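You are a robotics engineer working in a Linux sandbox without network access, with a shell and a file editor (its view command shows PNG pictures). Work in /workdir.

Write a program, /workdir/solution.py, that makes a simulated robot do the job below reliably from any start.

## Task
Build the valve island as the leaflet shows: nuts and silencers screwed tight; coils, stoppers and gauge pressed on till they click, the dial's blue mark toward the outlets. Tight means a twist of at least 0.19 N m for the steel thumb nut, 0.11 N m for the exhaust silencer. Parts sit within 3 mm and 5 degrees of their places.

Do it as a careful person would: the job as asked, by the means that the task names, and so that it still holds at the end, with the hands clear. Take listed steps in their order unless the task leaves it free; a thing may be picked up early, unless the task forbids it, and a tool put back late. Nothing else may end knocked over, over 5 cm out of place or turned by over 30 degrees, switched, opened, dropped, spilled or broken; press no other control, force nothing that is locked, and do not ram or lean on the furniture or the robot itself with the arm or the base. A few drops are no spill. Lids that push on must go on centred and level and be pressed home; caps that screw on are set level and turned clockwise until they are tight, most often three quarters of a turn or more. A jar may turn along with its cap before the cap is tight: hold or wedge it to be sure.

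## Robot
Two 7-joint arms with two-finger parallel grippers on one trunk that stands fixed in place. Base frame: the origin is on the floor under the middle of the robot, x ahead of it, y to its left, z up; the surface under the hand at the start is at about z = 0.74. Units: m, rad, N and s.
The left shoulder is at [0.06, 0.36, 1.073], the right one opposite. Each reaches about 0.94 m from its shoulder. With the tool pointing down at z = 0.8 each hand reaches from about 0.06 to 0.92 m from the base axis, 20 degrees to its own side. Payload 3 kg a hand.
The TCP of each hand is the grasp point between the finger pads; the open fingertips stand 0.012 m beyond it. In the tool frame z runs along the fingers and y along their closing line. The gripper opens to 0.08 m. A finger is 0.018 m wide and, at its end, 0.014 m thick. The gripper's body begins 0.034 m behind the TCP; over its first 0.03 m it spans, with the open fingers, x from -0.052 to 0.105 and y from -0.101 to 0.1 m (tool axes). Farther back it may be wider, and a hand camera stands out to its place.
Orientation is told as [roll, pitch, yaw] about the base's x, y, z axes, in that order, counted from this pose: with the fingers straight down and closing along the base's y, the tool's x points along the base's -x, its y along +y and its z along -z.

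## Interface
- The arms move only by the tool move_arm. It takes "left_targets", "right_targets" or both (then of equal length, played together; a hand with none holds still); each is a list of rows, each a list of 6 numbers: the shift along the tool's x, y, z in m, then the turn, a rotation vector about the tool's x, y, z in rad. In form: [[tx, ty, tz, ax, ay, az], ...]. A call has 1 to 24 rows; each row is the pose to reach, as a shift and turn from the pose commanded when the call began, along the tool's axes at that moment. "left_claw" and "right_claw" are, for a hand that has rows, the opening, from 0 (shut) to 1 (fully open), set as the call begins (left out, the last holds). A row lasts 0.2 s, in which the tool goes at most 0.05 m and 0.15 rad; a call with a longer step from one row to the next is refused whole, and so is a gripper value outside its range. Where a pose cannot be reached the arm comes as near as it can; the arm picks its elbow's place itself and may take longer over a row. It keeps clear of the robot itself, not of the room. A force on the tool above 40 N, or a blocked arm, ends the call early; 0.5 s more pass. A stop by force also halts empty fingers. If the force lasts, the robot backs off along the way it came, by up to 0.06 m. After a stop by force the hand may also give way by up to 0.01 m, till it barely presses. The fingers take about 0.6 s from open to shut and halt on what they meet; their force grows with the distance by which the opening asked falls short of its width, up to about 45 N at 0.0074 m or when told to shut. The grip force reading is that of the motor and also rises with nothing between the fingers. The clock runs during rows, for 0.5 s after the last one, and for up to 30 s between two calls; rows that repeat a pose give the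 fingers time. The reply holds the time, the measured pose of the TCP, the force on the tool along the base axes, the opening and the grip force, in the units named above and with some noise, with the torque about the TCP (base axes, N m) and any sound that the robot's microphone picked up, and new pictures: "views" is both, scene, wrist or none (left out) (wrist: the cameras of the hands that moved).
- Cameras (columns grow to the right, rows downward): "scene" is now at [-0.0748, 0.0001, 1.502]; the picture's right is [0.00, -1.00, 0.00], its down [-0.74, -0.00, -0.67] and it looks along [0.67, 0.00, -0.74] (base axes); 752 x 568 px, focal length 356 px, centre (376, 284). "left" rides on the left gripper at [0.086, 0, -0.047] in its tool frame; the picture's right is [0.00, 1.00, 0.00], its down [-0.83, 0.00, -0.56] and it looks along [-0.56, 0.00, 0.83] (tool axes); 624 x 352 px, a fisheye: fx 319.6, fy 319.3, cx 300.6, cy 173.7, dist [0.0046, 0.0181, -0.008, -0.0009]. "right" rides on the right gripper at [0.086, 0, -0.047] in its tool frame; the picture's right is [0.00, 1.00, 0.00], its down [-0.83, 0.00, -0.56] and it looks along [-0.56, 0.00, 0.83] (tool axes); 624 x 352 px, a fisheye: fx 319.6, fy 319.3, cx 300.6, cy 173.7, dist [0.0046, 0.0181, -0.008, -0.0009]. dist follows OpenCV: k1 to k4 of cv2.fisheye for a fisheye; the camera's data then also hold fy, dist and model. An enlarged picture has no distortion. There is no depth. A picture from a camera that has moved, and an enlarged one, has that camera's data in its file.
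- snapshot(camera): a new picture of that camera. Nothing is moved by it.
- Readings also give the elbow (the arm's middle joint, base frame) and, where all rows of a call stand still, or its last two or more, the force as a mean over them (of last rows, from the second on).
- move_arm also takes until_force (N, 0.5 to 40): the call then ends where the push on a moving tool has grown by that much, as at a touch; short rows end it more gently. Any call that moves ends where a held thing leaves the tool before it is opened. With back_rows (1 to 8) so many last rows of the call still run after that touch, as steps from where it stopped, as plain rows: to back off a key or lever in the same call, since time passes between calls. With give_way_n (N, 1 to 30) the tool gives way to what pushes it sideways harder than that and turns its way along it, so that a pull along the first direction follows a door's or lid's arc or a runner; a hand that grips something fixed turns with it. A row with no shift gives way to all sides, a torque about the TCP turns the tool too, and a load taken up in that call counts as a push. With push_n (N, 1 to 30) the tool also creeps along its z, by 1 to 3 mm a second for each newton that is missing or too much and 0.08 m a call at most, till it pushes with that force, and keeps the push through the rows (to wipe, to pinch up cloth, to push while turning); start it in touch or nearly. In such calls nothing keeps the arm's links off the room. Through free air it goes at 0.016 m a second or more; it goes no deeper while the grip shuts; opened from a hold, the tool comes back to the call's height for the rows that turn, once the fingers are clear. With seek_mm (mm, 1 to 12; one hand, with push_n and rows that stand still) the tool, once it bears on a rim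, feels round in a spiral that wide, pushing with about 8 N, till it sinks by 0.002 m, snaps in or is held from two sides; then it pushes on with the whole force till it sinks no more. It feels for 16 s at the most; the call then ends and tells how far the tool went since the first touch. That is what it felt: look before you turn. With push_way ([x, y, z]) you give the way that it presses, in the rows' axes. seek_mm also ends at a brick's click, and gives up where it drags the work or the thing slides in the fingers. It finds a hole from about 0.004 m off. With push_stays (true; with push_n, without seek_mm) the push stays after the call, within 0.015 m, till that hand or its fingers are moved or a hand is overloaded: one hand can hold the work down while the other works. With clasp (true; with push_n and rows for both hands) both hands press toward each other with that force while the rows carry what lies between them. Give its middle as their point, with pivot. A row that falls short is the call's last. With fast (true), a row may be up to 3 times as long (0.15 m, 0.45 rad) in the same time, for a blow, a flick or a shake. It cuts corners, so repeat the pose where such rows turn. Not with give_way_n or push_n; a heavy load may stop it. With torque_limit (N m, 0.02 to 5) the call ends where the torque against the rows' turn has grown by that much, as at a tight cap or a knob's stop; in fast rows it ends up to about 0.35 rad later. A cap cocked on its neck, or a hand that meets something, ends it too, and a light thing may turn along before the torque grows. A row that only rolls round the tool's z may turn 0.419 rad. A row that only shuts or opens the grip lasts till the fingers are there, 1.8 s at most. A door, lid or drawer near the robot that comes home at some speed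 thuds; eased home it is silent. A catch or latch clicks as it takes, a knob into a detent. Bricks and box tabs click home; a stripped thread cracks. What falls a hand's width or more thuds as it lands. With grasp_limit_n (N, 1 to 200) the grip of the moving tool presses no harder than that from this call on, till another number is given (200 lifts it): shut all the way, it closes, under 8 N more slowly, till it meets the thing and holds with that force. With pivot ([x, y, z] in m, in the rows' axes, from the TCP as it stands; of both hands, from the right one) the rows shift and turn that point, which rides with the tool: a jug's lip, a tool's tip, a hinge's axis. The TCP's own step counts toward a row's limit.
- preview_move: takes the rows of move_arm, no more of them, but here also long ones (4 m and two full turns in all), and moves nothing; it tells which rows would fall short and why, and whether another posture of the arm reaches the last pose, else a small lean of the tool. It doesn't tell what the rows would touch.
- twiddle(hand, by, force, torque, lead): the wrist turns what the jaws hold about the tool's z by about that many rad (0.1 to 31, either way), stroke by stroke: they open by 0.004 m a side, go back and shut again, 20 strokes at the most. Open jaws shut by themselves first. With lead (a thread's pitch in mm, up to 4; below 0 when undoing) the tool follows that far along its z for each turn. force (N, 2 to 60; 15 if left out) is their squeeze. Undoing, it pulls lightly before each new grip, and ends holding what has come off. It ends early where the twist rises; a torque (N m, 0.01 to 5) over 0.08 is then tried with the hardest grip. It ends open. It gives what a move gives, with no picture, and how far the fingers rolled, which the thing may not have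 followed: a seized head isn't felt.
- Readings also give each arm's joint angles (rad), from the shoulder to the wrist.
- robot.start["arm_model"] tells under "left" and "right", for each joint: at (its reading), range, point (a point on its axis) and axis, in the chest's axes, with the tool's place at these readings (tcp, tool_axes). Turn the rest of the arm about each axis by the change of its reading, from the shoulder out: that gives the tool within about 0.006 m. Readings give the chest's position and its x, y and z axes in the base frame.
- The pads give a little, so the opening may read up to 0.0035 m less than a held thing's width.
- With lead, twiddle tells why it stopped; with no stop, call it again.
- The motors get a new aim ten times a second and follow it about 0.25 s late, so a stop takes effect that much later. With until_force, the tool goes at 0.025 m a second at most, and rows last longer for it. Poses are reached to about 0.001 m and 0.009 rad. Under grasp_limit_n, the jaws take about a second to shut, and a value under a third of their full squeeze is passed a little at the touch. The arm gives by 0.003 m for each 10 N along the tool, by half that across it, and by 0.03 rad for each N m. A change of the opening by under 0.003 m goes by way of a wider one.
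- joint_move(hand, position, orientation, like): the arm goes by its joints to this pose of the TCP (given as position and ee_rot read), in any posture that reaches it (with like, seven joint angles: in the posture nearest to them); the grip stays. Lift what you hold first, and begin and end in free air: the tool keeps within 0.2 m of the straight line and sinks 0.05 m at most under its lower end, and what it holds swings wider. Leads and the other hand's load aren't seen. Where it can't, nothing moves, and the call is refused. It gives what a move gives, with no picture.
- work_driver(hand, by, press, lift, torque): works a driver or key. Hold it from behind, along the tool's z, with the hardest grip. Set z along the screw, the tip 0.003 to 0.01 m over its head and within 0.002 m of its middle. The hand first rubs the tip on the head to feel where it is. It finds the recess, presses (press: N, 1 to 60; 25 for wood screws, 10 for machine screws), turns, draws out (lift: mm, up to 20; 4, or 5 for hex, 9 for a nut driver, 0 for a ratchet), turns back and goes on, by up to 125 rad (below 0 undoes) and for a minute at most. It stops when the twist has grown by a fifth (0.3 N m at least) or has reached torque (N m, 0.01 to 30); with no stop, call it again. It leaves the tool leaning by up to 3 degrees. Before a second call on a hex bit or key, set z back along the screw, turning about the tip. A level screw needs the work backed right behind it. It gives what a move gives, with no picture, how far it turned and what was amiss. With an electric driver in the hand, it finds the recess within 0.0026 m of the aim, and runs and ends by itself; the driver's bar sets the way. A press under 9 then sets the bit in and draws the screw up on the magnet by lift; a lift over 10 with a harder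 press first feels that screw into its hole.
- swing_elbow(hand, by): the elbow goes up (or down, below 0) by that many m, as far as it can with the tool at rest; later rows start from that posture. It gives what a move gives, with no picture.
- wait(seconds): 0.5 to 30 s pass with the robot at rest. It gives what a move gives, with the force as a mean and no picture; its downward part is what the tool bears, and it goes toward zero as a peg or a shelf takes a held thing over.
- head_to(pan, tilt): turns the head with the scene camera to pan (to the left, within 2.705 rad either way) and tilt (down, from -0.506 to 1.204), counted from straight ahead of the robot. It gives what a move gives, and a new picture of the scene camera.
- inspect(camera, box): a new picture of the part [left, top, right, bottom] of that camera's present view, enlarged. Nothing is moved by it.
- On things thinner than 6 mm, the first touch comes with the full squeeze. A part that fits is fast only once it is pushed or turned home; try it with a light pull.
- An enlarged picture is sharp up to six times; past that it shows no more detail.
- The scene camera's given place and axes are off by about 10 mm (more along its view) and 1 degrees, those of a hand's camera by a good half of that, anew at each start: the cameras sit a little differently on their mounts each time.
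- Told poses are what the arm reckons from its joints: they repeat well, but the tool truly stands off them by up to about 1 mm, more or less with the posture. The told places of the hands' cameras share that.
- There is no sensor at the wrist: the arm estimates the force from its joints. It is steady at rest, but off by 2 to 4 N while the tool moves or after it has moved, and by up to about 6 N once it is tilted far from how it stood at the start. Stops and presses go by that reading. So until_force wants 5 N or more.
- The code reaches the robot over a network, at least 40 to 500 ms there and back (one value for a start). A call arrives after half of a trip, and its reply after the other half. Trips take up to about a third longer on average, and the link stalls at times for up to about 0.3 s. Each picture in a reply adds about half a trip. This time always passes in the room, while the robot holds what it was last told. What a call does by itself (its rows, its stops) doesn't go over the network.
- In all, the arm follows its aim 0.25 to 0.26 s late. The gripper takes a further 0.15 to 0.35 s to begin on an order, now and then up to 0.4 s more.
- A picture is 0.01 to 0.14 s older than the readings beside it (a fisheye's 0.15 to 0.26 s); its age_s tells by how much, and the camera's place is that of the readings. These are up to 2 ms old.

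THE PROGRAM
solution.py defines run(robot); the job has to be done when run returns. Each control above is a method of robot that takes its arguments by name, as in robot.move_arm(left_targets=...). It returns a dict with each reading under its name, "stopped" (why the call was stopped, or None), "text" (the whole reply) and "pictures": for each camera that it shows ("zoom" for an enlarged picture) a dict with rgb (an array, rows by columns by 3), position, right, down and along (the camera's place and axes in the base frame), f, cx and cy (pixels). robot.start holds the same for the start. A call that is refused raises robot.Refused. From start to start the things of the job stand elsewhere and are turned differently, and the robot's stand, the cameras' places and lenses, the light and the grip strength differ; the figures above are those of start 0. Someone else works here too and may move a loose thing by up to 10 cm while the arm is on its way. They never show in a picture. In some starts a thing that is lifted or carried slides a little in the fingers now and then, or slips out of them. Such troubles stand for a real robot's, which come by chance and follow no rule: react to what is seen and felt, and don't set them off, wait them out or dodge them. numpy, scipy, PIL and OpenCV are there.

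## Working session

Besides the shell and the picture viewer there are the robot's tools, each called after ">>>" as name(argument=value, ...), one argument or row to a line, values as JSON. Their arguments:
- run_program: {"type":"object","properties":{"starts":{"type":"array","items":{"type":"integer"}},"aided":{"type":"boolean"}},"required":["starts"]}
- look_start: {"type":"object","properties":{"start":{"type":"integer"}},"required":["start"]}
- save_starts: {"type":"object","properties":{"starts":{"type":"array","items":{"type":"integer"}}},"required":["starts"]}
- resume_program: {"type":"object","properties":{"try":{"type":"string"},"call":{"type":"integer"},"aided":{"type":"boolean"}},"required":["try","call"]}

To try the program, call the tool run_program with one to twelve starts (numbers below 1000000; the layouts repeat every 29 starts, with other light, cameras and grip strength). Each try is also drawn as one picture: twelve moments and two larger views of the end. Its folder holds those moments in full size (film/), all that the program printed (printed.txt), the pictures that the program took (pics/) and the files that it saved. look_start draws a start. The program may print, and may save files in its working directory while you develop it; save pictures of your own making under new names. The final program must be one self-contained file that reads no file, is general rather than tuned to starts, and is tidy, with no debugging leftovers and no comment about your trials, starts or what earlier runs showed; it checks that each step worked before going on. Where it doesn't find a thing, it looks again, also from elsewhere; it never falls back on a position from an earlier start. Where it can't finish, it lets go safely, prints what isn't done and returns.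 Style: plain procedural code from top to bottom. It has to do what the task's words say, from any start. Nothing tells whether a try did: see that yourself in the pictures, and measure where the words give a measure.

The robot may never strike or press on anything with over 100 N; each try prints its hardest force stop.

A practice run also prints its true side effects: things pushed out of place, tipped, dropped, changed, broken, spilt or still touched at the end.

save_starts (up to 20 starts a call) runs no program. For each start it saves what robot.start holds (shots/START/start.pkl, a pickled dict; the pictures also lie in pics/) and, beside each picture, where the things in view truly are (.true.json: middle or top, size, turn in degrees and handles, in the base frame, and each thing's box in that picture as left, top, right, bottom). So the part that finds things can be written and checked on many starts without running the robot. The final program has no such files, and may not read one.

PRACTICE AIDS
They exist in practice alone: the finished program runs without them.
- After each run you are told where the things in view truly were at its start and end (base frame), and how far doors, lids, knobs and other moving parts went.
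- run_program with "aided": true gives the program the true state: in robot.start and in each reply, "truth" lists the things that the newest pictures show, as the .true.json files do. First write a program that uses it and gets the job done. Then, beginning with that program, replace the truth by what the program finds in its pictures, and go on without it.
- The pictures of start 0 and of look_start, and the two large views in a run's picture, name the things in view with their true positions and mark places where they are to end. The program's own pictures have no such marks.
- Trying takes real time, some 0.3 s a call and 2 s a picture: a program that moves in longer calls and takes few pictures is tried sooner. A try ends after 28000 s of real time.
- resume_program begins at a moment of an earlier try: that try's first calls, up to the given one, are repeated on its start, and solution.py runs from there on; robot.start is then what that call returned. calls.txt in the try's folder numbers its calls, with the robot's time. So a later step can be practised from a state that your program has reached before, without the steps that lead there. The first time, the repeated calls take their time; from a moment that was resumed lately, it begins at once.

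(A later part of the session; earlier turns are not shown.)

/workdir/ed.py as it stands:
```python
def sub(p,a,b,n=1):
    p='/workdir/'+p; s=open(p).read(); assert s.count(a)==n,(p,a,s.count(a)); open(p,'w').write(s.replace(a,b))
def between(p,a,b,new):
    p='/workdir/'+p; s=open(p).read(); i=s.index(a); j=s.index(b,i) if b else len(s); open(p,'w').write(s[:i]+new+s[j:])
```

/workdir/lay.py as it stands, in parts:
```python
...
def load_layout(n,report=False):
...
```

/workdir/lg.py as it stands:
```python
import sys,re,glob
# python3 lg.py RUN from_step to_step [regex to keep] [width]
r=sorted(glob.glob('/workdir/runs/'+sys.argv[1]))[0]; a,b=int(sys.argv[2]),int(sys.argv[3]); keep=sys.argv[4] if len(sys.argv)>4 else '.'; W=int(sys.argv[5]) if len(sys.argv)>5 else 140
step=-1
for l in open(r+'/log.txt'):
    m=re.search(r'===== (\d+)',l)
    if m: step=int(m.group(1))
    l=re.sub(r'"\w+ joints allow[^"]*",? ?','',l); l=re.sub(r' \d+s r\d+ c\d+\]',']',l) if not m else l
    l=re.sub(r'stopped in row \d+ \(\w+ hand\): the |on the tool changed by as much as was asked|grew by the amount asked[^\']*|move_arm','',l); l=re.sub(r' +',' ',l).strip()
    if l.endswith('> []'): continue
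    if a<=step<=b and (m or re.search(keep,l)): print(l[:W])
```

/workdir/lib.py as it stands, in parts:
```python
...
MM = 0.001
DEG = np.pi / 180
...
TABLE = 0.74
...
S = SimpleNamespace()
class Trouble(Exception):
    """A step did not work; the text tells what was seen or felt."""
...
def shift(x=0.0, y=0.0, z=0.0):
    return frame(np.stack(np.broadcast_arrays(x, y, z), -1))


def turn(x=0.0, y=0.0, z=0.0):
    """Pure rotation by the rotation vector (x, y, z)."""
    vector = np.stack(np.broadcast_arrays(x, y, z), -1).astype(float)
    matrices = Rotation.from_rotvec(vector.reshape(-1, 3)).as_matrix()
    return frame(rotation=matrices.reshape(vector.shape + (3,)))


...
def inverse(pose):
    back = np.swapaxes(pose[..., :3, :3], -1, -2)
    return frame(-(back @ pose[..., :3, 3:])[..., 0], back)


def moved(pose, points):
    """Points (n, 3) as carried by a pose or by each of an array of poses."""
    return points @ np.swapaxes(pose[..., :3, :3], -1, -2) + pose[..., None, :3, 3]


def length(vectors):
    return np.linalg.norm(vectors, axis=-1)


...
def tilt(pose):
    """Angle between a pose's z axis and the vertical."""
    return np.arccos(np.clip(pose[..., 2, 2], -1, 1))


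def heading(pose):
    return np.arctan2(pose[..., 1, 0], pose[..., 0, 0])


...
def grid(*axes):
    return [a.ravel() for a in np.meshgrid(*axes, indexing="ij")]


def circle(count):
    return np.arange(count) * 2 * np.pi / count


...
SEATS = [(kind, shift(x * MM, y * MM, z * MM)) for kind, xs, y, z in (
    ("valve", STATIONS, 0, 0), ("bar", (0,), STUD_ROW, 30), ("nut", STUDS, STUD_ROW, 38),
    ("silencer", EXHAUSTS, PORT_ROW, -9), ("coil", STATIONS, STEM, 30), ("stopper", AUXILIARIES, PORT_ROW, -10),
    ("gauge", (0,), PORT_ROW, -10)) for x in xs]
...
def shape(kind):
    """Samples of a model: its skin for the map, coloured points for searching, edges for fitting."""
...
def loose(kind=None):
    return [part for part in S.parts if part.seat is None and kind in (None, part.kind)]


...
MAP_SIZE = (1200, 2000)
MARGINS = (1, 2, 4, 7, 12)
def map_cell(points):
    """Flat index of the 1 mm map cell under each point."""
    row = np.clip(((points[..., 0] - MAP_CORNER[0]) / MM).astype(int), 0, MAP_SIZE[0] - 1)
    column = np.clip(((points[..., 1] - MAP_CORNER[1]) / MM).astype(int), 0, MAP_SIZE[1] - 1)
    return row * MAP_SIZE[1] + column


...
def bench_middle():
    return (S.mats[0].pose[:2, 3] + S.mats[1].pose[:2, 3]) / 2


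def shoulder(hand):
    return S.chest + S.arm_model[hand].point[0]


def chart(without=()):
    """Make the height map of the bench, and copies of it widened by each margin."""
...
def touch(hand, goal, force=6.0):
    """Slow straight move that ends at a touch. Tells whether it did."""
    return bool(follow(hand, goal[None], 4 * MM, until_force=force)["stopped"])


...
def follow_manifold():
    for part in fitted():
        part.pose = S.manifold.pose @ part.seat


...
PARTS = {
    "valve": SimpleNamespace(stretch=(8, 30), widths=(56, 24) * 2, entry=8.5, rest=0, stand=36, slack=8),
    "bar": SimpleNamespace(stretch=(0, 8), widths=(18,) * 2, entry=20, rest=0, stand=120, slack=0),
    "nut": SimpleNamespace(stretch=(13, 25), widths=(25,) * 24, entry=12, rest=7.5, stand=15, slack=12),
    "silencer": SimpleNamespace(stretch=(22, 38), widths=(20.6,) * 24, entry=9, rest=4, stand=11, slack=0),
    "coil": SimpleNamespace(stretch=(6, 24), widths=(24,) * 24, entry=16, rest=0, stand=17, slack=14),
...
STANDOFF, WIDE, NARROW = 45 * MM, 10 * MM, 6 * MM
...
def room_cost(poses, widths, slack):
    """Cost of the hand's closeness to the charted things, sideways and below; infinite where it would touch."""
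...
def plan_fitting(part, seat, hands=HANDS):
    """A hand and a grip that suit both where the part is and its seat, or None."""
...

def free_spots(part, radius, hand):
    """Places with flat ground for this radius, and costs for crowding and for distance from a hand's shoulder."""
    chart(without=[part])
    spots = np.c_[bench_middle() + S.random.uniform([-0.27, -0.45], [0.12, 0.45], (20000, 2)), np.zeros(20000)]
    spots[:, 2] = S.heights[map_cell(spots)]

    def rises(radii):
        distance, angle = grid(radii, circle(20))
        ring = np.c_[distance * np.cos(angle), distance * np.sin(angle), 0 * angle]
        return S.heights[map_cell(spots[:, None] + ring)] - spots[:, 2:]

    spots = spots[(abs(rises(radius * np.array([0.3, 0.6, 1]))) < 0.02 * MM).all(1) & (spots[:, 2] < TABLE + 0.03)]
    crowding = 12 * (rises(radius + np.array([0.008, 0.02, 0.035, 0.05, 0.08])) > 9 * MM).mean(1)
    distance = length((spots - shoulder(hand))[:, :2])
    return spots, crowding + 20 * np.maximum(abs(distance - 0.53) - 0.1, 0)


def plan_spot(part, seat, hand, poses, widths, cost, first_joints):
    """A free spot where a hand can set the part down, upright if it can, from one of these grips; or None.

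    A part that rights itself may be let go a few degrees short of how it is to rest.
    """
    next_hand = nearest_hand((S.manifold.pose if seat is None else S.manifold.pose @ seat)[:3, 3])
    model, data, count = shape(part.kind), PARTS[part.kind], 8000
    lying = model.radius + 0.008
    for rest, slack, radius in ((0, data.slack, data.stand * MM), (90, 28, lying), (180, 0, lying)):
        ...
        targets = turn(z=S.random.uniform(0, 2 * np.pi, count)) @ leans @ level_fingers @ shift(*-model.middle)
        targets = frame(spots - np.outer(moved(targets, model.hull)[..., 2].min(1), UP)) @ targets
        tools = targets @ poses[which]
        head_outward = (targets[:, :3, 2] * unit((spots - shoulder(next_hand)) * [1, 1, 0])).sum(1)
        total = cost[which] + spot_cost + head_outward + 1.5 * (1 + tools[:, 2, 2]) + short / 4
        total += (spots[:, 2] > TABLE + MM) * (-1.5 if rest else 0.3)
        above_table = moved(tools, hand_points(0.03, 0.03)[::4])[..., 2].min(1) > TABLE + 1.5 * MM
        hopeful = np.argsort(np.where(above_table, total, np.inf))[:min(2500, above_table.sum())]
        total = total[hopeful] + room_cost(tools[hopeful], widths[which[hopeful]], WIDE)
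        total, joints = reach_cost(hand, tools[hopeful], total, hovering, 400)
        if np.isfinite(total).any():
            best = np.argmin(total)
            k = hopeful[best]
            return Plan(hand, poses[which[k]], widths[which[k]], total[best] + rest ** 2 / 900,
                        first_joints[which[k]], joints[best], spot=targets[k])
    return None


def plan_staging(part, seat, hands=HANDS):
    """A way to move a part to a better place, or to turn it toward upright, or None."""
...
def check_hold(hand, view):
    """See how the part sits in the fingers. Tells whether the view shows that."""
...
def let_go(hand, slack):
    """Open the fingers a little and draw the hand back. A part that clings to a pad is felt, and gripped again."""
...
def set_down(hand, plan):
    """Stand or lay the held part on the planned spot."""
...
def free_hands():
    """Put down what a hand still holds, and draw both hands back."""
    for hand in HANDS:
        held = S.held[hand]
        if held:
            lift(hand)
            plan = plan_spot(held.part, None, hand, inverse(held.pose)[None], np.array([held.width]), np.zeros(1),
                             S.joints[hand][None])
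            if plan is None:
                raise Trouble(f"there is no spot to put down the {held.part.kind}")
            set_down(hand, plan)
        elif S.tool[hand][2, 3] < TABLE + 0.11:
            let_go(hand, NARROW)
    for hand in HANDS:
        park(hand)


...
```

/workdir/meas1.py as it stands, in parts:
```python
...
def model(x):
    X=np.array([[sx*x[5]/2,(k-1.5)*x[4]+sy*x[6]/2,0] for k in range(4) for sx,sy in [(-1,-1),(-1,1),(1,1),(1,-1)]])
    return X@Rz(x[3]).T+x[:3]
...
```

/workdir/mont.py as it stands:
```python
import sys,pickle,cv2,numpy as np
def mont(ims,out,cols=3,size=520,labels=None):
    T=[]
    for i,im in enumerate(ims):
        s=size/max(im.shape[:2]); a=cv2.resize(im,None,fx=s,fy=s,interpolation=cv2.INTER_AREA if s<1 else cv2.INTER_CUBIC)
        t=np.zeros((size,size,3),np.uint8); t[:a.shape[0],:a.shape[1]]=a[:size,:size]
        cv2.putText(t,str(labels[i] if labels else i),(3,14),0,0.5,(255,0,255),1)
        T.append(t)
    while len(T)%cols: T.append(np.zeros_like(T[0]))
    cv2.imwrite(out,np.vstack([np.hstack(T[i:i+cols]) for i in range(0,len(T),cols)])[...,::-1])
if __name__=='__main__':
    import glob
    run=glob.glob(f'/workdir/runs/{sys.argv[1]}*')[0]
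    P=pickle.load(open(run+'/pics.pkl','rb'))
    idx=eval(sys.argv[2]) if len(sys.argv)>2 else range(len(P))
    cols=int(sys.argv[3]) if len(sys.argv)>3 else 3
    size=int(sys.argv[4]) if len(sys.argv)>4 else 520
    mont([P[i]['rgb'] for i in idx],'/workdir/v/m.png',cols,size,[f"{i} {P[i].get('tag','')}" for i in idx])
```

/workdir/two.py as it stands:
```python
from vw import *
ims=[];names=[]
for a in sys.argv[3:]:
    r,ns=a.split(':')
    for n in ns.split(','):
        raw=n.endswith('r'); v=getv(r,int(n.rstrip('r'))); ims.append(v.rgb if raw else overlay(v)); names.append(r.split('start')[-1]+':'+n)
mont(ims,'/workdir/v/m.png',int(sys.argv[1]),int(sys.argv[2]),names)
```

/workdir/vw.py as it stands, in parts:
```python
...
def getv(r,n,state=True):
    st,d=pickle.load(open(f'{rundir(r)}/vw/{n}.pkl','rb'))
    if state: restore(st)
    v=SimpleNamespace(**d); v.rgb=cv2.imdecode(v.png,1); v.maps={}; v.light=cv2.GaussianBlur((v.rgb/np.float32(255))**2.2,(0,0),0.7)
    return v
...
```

```bash
cd /workdir; python3 lg.py 024_start39 4 4 '.' 210 | head -48; grep -h "feel" runs/024_*/log.txt | awk '{d=$(NF-1)-$NF; printf "%.0f\n", d}' | sort -n | uniq -c | tr '\n' ' '
```

```text
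[229 v53 636s r1219 c282] ===== 4 bar [ 0. -14. 30.]
[229 v53] led 0.1 True True
[230 v53] led 0.12 True True
[232 v54] locate bar [0.6429, 0.2359, 0.752] 0:0.98/0.99/2.13 0:0.98/0.99/2.11 11:0.90/0.59/1.57
[232 v54] last view 0.98 0.99
[232 v54] change [-1.72 -1.31 0.13 -0. 0. -0.15]
[232 v54] led 0.16 True True
[234 v55] locate bar [0.6415, 0.2341, 0.7519] 0:0.96/0.98/2.12 0:0.96/0.98/2.09 6:0.96/0.98/1.98
[234 v55] last view 0.93 0.98
[234 v55] change [ 0.04 -0.01 0.12 -0. 0. 0.03]
[234 v55] plan bar left stage 2.9 [0.6415, 0.2342, 0.7518] [ 0. 0. -14. 0. -0. 0.]
[235 v55] > [([-3.3, 1.1, -1.5], 0.0, 0.1)]
[236 v55] > [([-2.2, 1.7, -1.8], -0.12, 0.1)]
[237 v55] shut bar 0.0174
[238 v55] led 0.03 True True
[240 v56] slid? 0.97 0.97 [-0.02 -0.83 -0.05 -0. 0.15 0.06]
[240 v56] slid? 0.97 0.04 [ 2.68 0. 9.43 0. -36.81 -0. ]
[240 v56] hold 0.97 0.67 [-0.02 -0.82 -0.05 -0. 0.13 0.05]
[241 v56] > ['force ', ([0.3, -0.6, -0.5], 0.03, 40.2)]
[241 v56] TROUBLE the left hand was stopped on its way (force ; the commanded pose now lies on the row's line, as far along as the tool got)
[242 v56] led 0.03 True True
[244 v57] slid? 0.17 0.98 [ 1.48 -0.15 -0.53 0. -8.45 -0.08]
[244 v57] slid? 0.98 0.06 [ -5.27 0.04 13.1 0. -32.62 -0. ]
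[244 v57] hold 0.98 0.75 [ 1.48 -0.15 -0.53 0. -8.45 -0.08]
[244 v57] TROUBLE as the bar sits in the fingers, the hand has no room to put it down
[245 v57] TROUBLE there is no spot to put down the bar
[246 v57] TROUBLE there is no spot to put down the bar
[246 v57] TROUBLE there is no spot to put down the bar
[246 v57] TROUBLE there is no spot to put down the bar
[246 v57] TROUBLE there is no spot to put down the bar
[246 v57] TROUBLE there is no spot to put down the bar
[246 v57] TROUBLE there is no spot to put down the bar
[246 v57] TROUBLE there is no spot to put down the bar
[246 v57] TROUBLE there is no spot to put down the bar
[246 v57] TROUBLE there is no spot to put down the bar
[246 v57] TROUBLE there is no spot to put down the bar
[246 v57] TROUBLE there is no spot to put down the bar
[246 v57] TROUBLE there is no spot to put down the bar
[246 v57] TROUBLE there is no spot to put down the bar
[246 v57] TROUBLE there is no spot to put down the bar
[246 v57] TROUBLE there is no spot to put down the bar
[246 v57] TROUBLE there is no spot to put down the bar
[246 v57] TROUBLE there is no spot to put down the bar
[246 v57] TROUBLE there is no spot to put down the bar
[246 v57] TROUBLE there is no spot to put down the bar
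[246 v57] TROUBLE there is no spot to put down the bar
[246 v57] TROUBLE there is no spot to put down the bar
[246 v57] END 513 MB
      1 -0       1 0       4 5      82 6 
```

```bash
cd /workdir; ls runs/024_start39/vw | sort -n | tail -5 | tr '\n' ' '; N=$(ls runs/024_start39/vw | wc -l); python3 two.py 2 640 024_start39:$((N-4)),$((N-3)),$((N-2)),$((N-1))
```

```text
52.pkl 53.pkl 54.pkl 55.pkl 56.pkl 
```

View /workdir/v/m.png

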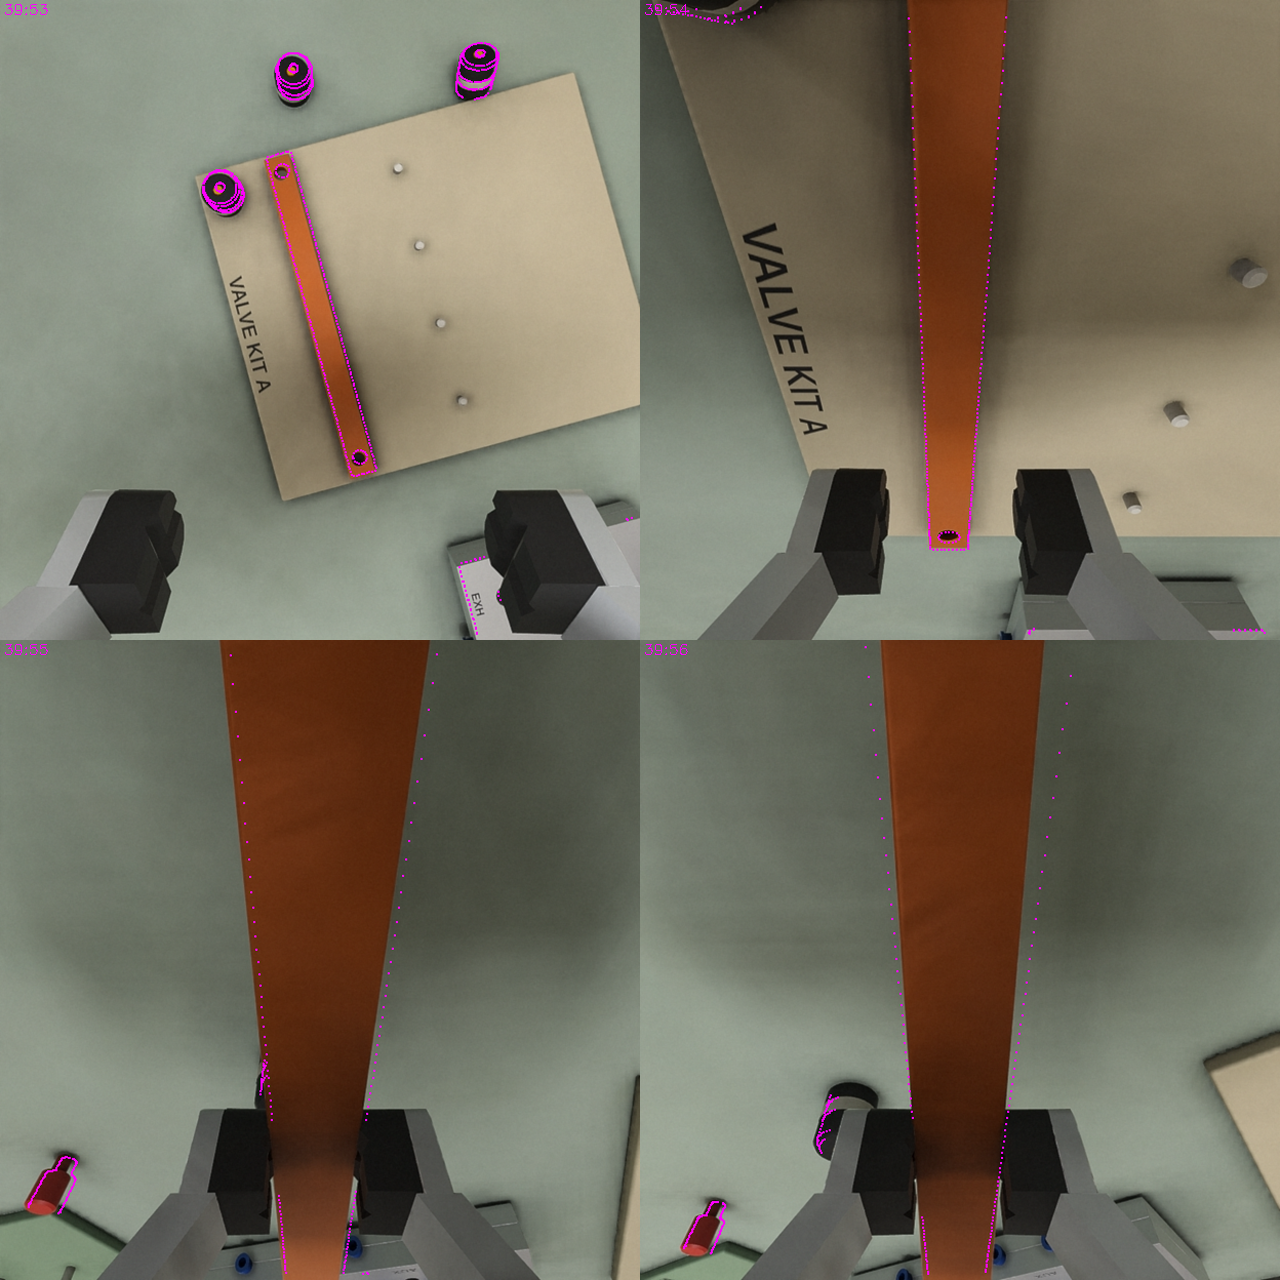

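```bash
cd /workdir; rm -rf /tmp/src_024; cp -r src /tmp/src_024; cat > e1.py <<'E'
from ed import *
f='src/f_plan.py'
sub(f,'entry=20, rest=0, stand=120, slack=0)','entry=20, rest=0, stand=35, slack=20)')
between(f,'def free_spots(part, radius, hand):','def plan_spot(','''def free_spots(part, radius, hand):
    """Places with flat ground for this radius, and costs for crowding and for distance from a hand's shoulder."""
    chart(without=[part])
    spots = np.c_[bench_middle() + S.random.uniform([-0.27, -0.45], [0.12, 0.45], (20000, 2)), np.zeros(20000)]
    spots[:, 2] = S.heights[map_cell(spots)]
    flat = cv2.morphologyEx(S.heights.reshape(MAP_SIZE), cv2.MORPH_GRADIENT, np.ones((2, 2), np.uint8)) < 0.02 * MM
    room = cv2.distanceTransform(flat.astype(np.uint8), cv2.DIST_L2, 5).reshape(-1) * MM
    spots = spots[(room[map_cell(spots)] > radius) & (spots[:, 2] < TABLE + 0.03)]
    distance, angle = grid(radius + np.array([0.008, 0.02, 0.035, 0.05, 0.08]), circle(20))
    rings = np.c_[distance * np.cos(angle), distance * np.sin(angle), 0 * angle]
    crowding = 12 * (S.heights[map_cell(spots[:, None] + rings)] > spots[:, 2:] + 9 * MM).mean(1)
    distance = length((spots - shoulder(hand))[:, :2])
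    return spots, crowding + 20 * np.maximum(abs(distance - 0.53) - 0.1, 0)


def ground_cost(poses, points, levels):
    """Cost of what stands close to points carried by each pose; infinite unless the ground under them is level."""
    under = map_cell(moved(poses, points))
    near, nearer = (S.widened[MARGINS.index(margin)][under].max(1) > levels + MM for margin in (12, 4))
    return np.where(nearer | (S.heights[under].min(1) < levels - MM), np.inf, near)


''')
sub(f,'''        total = total[hopeful] + room_cost(tools[hopeful], widths[which[hopeful]], WIDE)
''','''        total = total[hopeful] + room_cost(tools[hopeful], widths[which[hopeful]], WIDE)
        total += ground_cost(targets[hopeful], model.points, spots[hopeful, 2])
''')
h='src/h_job.py'
sub(h,'''            if plan is None:
                raise Trouble(f"there is no spot to put down the {held.part.kind}")
            set_down(hand, plan)
''','''            if plan is None:
                touch(hand, shift(z=TABLE - S.aim[hand][2, 3]) @ S.aim[hand], 5)
                let_go(hand, WIDE)
            else:
                set_down(hand, plan)
''')
sub(h,'"""Put down what a hand still holds, and draw both hands back."""','"""Put down what a hand still holds, on a free spot or else right where it is, and draw both hands back."""')
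E
python3 e1.py; python3 build.py hooks; cat t18.py | head -40; cat t34.py | head -40; cat vw.py | head -40; python3 -c "
from lib import *
for k in PARTS: m=shape(k); print(k,len(m.points),len(m.hull),len(m.skin),round(m.radius,3))
p=shape('bar').points; print(np.diff(np.unique(p[:,0].round(4))).max())"
```

```text
from lay import *
import time,sys
lib.head_views=lambda: (_ for _ in ()).throw(Trouble('missing'))
for n in eval(sys.argv[1]):
    load_layout(n); t0=time.process_time(); out=[]
    for part in loose():
        if part.pose is not None and length(middle_of(part)-middle_of(S.manifold))<.25 and shut_in(part):
            plan=plan_staging(part,None); out.append(f'WAY {part.kind} {plan and round(plan.cost)}')
            if plan: part.pose=plan.spot
    for kind,seat in SEATS:
        txt=kind[:3]
        try:
            for k in range(6):
                part,plan=choose(kind,seat)
                pitch=round(np.degrees(np.arccos(np.clip(-plan.grip[2,2],-1,1))))
                txt+=f' {plan.hand[0].upper()}{plan.cost:.0f}'+(f'p{pitch}' if pitch else '')
                if plan.seat is not None: break
                if plan.push is not None: txt+=' PUSH'; part.pose=shift(*plan.push)@part.pose; continue
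                txt+=f'[{part.kind[:3]*(part.kind!=kind)}{tilt(part.pose)/DEG:.0f}>{tilt(plan.spot)/DEG:.0f} z{(moved(plan.spot,shape(part.kind).hull)[:,2].min()-TABLE)*1e3:.0f}]'
                part.pose=plan.spot
            else: txt+=' LOOP'; part=loose(kind)[0]
            part.seat=seat; follow_manifold()
        except Trouble as e:
            part=([p for p in loose(kind) if p.pose is not None] or loose(kind))[0]
            txt+=' FAIL '+str(e)[:14]+(str(middle_of(part).round(2)) if part.pose is not None else ''); part.seat=seat; follow_manifold()
        if '[' in txt or 'FAIL' in txt or plan.cost>5: out.append(txt)
    print(n,f'{time.process_time()-t0:.0f}s',' | '.join(out),flush=True)
from lay import *
import time,sys
lib.head_views=lambda: (_ for _ in ()).throw(Trouble('missing'))
def settle(part):
    t=tilt(part.pose); r=np.round(t/(np.pi/2))*np.pi/2
    if abs(t-r)>1e-3:
        ax=unit(np.cross(UP,part.pose[:3,2])); m=middle_of(part); part.pose=shift(*m)@turn(*(ax*(r-t)))@shift(*-m)@part.pose
    part.pose=rested(part.kind,part.pose[None],ground())[0]
rng=np.random.default_rng(int(sys.argv[3]) if len(sys.argv)>3 else 0)
for n in eval(sys.argv[1]):
  for kind,ang in eval(sys.argv[2]):
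    load_layout(n); t0=time.process_time()
    k=[i for i,(a,_) in enumerate(SEATS) if a==kind][-1]
    for a,seat in SEATS[:k]:
        p=loose(a)[0]; p.seat=seat
    follow_manifold(); part=loose(kind)[0]; seat=SEATS[k][1]
    sp,_=free_spots(part,.035,'left'); sp=sp[sp[:,2]<TABLE+MM]; s=sp[rng.integers(len(sp))]
    part.pose=rested(kind,(shift(*s)@turn(z=rng.uniform(0,7))@turn(y=ang*DEG)@turn(z=rng.integers(4)*np.pi/2)@shift(*-shape(kind).middle))[None],ground())[0]
    txt=f'{n} {kind} {s[:2].round(2)}'
    try:
        for k in range(6):
            p,plan=choose(kind,seat)
            txt+=f' {plan.hand[0].upper()}{plan.cost:.0f}'
            if plan.seat is not None: break
            if plan.push is not None: txt+=' PUSH'; p.pose=shift(*plan.push)@p.pose; continue
            txt+=f'[{p.kind[:3]*(p.kind!=kind)}{tilt(p.pose)/DEG:.0f}>{tilt(plan.spot)/DEG:.0f} z{(moved(plan.spot,shape(p.kind).hull)[:,2].min()-TABLE)*1e3:.0f}]'
            p.pose=plan.spot; settle(p)
        else: txt+=' LOOP'
    except Trouble as e: txt+=' FAIL '+str(e)[:20]
    print(txt,f'{time.process_time()-t0:.0f}s',flush=True)
import sys,glob,pickle
from lib import *
import lib
from mont import mont
np.set_printoptions(precision=2,suppress=True,linewidth=200)
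def rundir(r): return sorted(glob.glob(f'/workdir/runs/{r}*'))[0] if not r.startswith('/') else r
def restore(st):
    new={id(t):Thing(**vars(t)) for t in st['things']}
    vars(S).clear(); vars(S).update(st)
    S.things=[new[id(t)] for t in st['things']]; S.manifold,S.leaflet,*rest=S.things; S.mats,S.parts=rest[:2],rest[2:]
    for h in S.held.values():
        if h: h.part=new[id(h.part)]
    S.random=np.random.default_rng(1); S.doubted=None
def getv(r,n,state=True):
    st,d=pickle.load(open(f'{rundir(r)}/vw/{n}.pkl','rb'))
    if state: restore(st)
    v=SimpleNamespace(**d); v.rgb=cv2.imdecode(v.png,1); v.maps={}; v.light=cv2.GaussianBlur((v.rgb/np.float32(255))**2.2,(0,0),0.7)
    return v
def overlay(view,things=None,col=(255,0,255),img=None):
    im=(view.rgb if img is None else img).copy()
    for t in (things if things is not None else [S.manifold]+S.parts):
        if t.pose is None: continue
        for u,v in visible_edges(view,t,t.pose).pixels.round().astype(int): im[v:v+2,u:u+2]=col
    return im
def verbose(): lib.log=lambda *w: print(' '.join(str(x) for x in w).replace('np.float32','').replace('np.float64',''))
if __name__=='__main__':
    r=sys.argv[1]; idx=eval(sys.argv[2]); cols=int(sys.argv[3]) if len(sys.argv)>3 else 3; size=int(sys.argv[4]) if len(sys.argv)>4 else 480
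    ims=[]
    for n in idx:
        v=getv(r,n); ims.append(overlay(v) if len(sys.argv)<6 else v.rgb)
    mont(ims,'/workdir/v/m.png',cols,size,list(idx))
valve 338 180 10249 0.038
bar 464 136 11624 0.114
nut 333 132 3844 0.022
silencer 312 160 4778 0.026
coil 227 256 6133 0.021
stopper 346 128 1793 0.017
gauge 205 256 12080 0.034
0.002599999999999991
```

```bash
cd /workdir; cat > t40.py <<'E'
from vw import *
for seed in range(3):
    v=getv('024_start39',56); S.random=np.random.default_rng(seed); hand='left'; held=S.held[hand]
    check_hold(hand,v)
    for extra in (0,15,30):
        pose=turn(y=-extra*DEG)@held.pose
        plan=plan_spot(held.part,None,hand,inverse(pose)[None],np.array([held.width]),np.zeros(1),S.joints[hand][None])
        print(seed,extra,plan and (round(plan.cost,1),plan.spot[:3,3].round(3),round(tilt(plan.spot)/DEG),round(heading(plan.spot)/DEG)))
E
(timeout 560 python3 t18.py "range(0,20,2)" > /tmp/a.txt 2>&1 &) ; python3 t40.py; timeout 500 python3 t18.py "range(1,20,2)" > /tmp/b.txt 2>&1; sleep 5; cat /tmp/a.txt /tmp/b.txt | cut -c1-200
```

```text
0 0 (np.float64(1.4), array([0.46, 0.1 , 0.75]), 5, -138)
0 15 (np.float64(1.4), array([0.46, 0.06, 0.75]), 5, -11)
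0 30 (np.float64(1.6), array([0.49, 0.07, 0.75]), 5, 2)
1 0 (np.float64(1.3), array([0.47, 0.07, 0.75]), 5, 36)
1 15 (np.float64(1.4), array([0.46, 0.1 , 0.75]), 5, 45)
1 30 (np.float64(1.6), array([0.46, 0.03, 0.75]), 5, 13)
2 0 (np.float64(1.3), array([0.47, 0.1 , 0.75]), 5, 37)
2 15 (np.float64(1.4), array([0.47, 0.07, 0.75]), 5, 13)
2 30 (np.float64(1.6), array([0.46, 0.12, 0.75]), 5, 3)
0 22s gau R9p110[87>90 z0] R2p60[90>0 z0] L2
2 41s val L1p30[1>0 z0] R1 | nut R2p40[0>0 z0] R1 | sil R1p5[0>0 z0] R0 | coi L7p10 | coi L1p40[26>0 z0] R2
4 16s 
6 23s val L4p30[0>0 z0] L1 | sil R1p10[0>0 z0] R0
8 36s WAY coil 1 | val L1p10[0>0 z0] R1 | coi L7p20
10 58s WAY coil 2 | val L1p35[0>0 z0] R1 | val L9p105[92>90 z0] R4p65[90>6 z0] R1 | coi L5p20 | coi L1[0>0 z0] R2
12 32s val L1p30[9>0 z0] L1 | sil R1p20[0>0 z0] L0 | coi L8p80[87>14 z8] L2 | gau R9p100[59>90 z0] R1p35[90>0 z0] L2
1 23s val L2p45[0>0 z0] L1
3 26s sil R1p50[0>0 z0] R1 | coi L6p55[85>10 z8] L2
5 16s sto R9p85[92>90 z8] L5p60[90>0 z8] L2
7 21s sil R7p65[91>0 z8] R1 | gau R1p20[0>0 z0] R2
9 24s nut R1p20[0>0 z0] R1 | sil R2p35[0>0 z0] L1
11 19s 
13 22s sil L4p40[91>0 z0] L1 | sto R1p45[0>0 z0] R2
15 24s gau R2p35[0>0 z0] L2
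17 20s coi L9p90[88>90 z0] R6p65[90>10 z8] R2
19 32s WAY coil 1 | val L4p40[0>0 z0] R1 | coi L1p35[0>0 z0] R2
```

```bash
cd /workdir; tail -3 /tmp/a.txt | cut -c1-200; cat > t41.py <<'E'
from lay import *
import time,sys
for n in eval(sys.argv[1]):
    load_layout(n); t0=time.process_time()
    for a,seat in SEATS[:4]:
        p=loose(a)[0]; p.seat=seat
    follow_manifold(); part=loose('bar')[0]; seat=SEATS[4][1]
    plan=plan_staging(part,seat)
    if not plan: print(n,'NONE'); continue
    part.pose=plan.spot; fit_=plan_fitting(part,seat)
    print(n,plan.hand[0],round(plan.cost,1),plan.spot[:3,3].round(3),round(tilt(plan.spot)/DEG),'fit',fit_ and round(fit_.cost,1),f'{time.process_time()-t0:.0f}s',end=' | ',flush=True)
E
(timeout 400 python3 t34.py "[10,15]" "[('valve',90),('nut',180),('coil',180),('silencer',90),('stopper',90),('gauge',180)]" > /tmp/a.txt 2>&1 &) ; timeout 400 python3 t41.py "range(20)"; echo; sleep 20; cat /tmp/a.txt | cut -c1-160
```

```text
10 58s WAY coil 2 | val L1p35[0>0 z0] R1 | val L9p105[92>90 z0] R4p65[90>6 z0] R1 | coi L5p20 | coi L1[0>0 z0] R2
12 32s val L1p30[9>0 z0] L1 | sil R1p20[0>0 z0] L0 | coi L8p80[87>14 z8] L2 | gau R9p100[59>90 z0] R1p35[90>0 z0] L2
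14 22s val L1p15[0>0 z0] R1
0 l 2.9 [0.47 0.   0.74] 0 fit 2.2 3s | 1 l 3.4 [0.43 0.13 0.74] 0 fit 2.1 2s | 2 l 2.9 [0.52 0.04 0.74] 0 fit 2.3 3s | 3 l 3.3 [0.58 0.4  0.75] 0 fit 2.2 1s | 4 NONE
5 l 4.0 [0.48 0.52 0.74] 0 fit 2.1 1s | 6 l 2.4 [0.4  0.06 0.75] 5 fit 2.4 1s | 7 l 5.0 [0.44 0.13 0.74] 0 fit 2.5 1s | 8 l 3.2 [0.42 0.13 0.75] 5 fit 2.7 2s | 9 l 4.0 [0.49 0.21 0.74] 0 fit 2.1 2s | 10 l 3.4 [0.56 0.02 0.74] 0 fit 2.3 3s | 11 l 4.4 [0.42 0.15 0.74] 0 fit 2.3 2s | 12 l 4.1 [0.49 0.04 0.75] 5 fit 2.1 2s | 13 l 3.5 [0.42 0.09 0.74] 0 fit 2.1 1s | 14 l 1.9 [0.41 0.03 0.75] 5 fit 2.3 2s | 15 l 3.9 [0.4  0.18 0.74] 0 fit 2.5 2s | 16 l 2.9 [0.46 0.03 0.74] 0 fit 2.1 1s | 17 l 4.5 [0.49 0.43 0.74] 0 fit 2.1 2s | 18 l 4.0 [0.39 0.03 0.74] 0 fit 2.1 1s | 19 l 4.0 [0.41 0.05 0.74] 0 fit 2.4 2s | 
10 valve [0.51 0.02] L4[90>0 z0] R1 5s
10 nut [ 0.5  -0.41] R18[180>111 z8] R7[90>12 z0] R1 5s
10 coil [ 0.53 -0.23] R13[180>104 z8] R4[90>0 z0] R2 8s
10 silencer [0.47 0.19] L2[90>0 z0] R1 3s
10 stopper [ 0.49 -0.34] R8[90>90 z8] R4[90>0 z8] R2 4s
10 gauge [0.54 0.02] R11[180>97 z8] R2[90>0 z0] R2 6s
15 valve [ 0.69 -0.05] R8[90>8 z8] R1 7s
15 nut [0.45 0.36] R14[180>97 z8] R4[90>3 z8] R1 6s
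15 coil [ 0.41 -0.29] R12[180>104 z8] R5[90>7 z8] R2 6s
15 silencer [ 0.38 -0.41] R9[90>0 z0] R1 2s
15 stopper [ 0.41 -0.14] L10[90>90 z8] L5[90>0 z8] L2 6s
 nut R11p125[169>97 z8] R6p70[97>12 z0] R1
18 36s val L4p55[0>0 z0] L1 | nut R1p5[0>0 z0] L1 | nut R1p20[0>0 z0] R1 | sil R1p15[0>0 z0] R0 | coi L9p90[96>90 z0] R4p60[90>4 z8] R2
```

```bash
cd /workdir && ls runs | tail -20 && cat build.py && wc -l src/*
```

```text
021_start23
021_start24
021_start25
022_start0
022_start10
022_start15
022_start25
022_start5
022_start7
023_start0
023_start10
023_start15
023_start25
023_start7
024_start30
024_start35
024_start39
024_start48
024_start50
024_start54
import sys,glob
txt='\n\n'.join(open(f).read().rstrip('\n')+'\n' for f in sorted(glob.glob('/workdir/src/*.py')))
open('/workdir/lib.py','w').write(txt)
if len(sys.argv)==1: txt=''.join(l for l in txt.splitlines(True) if '# DEV' not in l)
for f in sys.argv[1:]: txt+='\n\n'+open('/workdir/dev/'+f+'.py').read()
open('/workdir/solution.py','w').write(txt)
compile(txt,'solution.py','exec')
   125 src/a_base.py
   231 src/b_models.py
   542 src/c_vision.py
   398 src/d_arm.py
   216 src/e_look.py
   295 src/f_plan.py
   305 src/g_act.py
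   198 src/h_job.py
  2310 total
```

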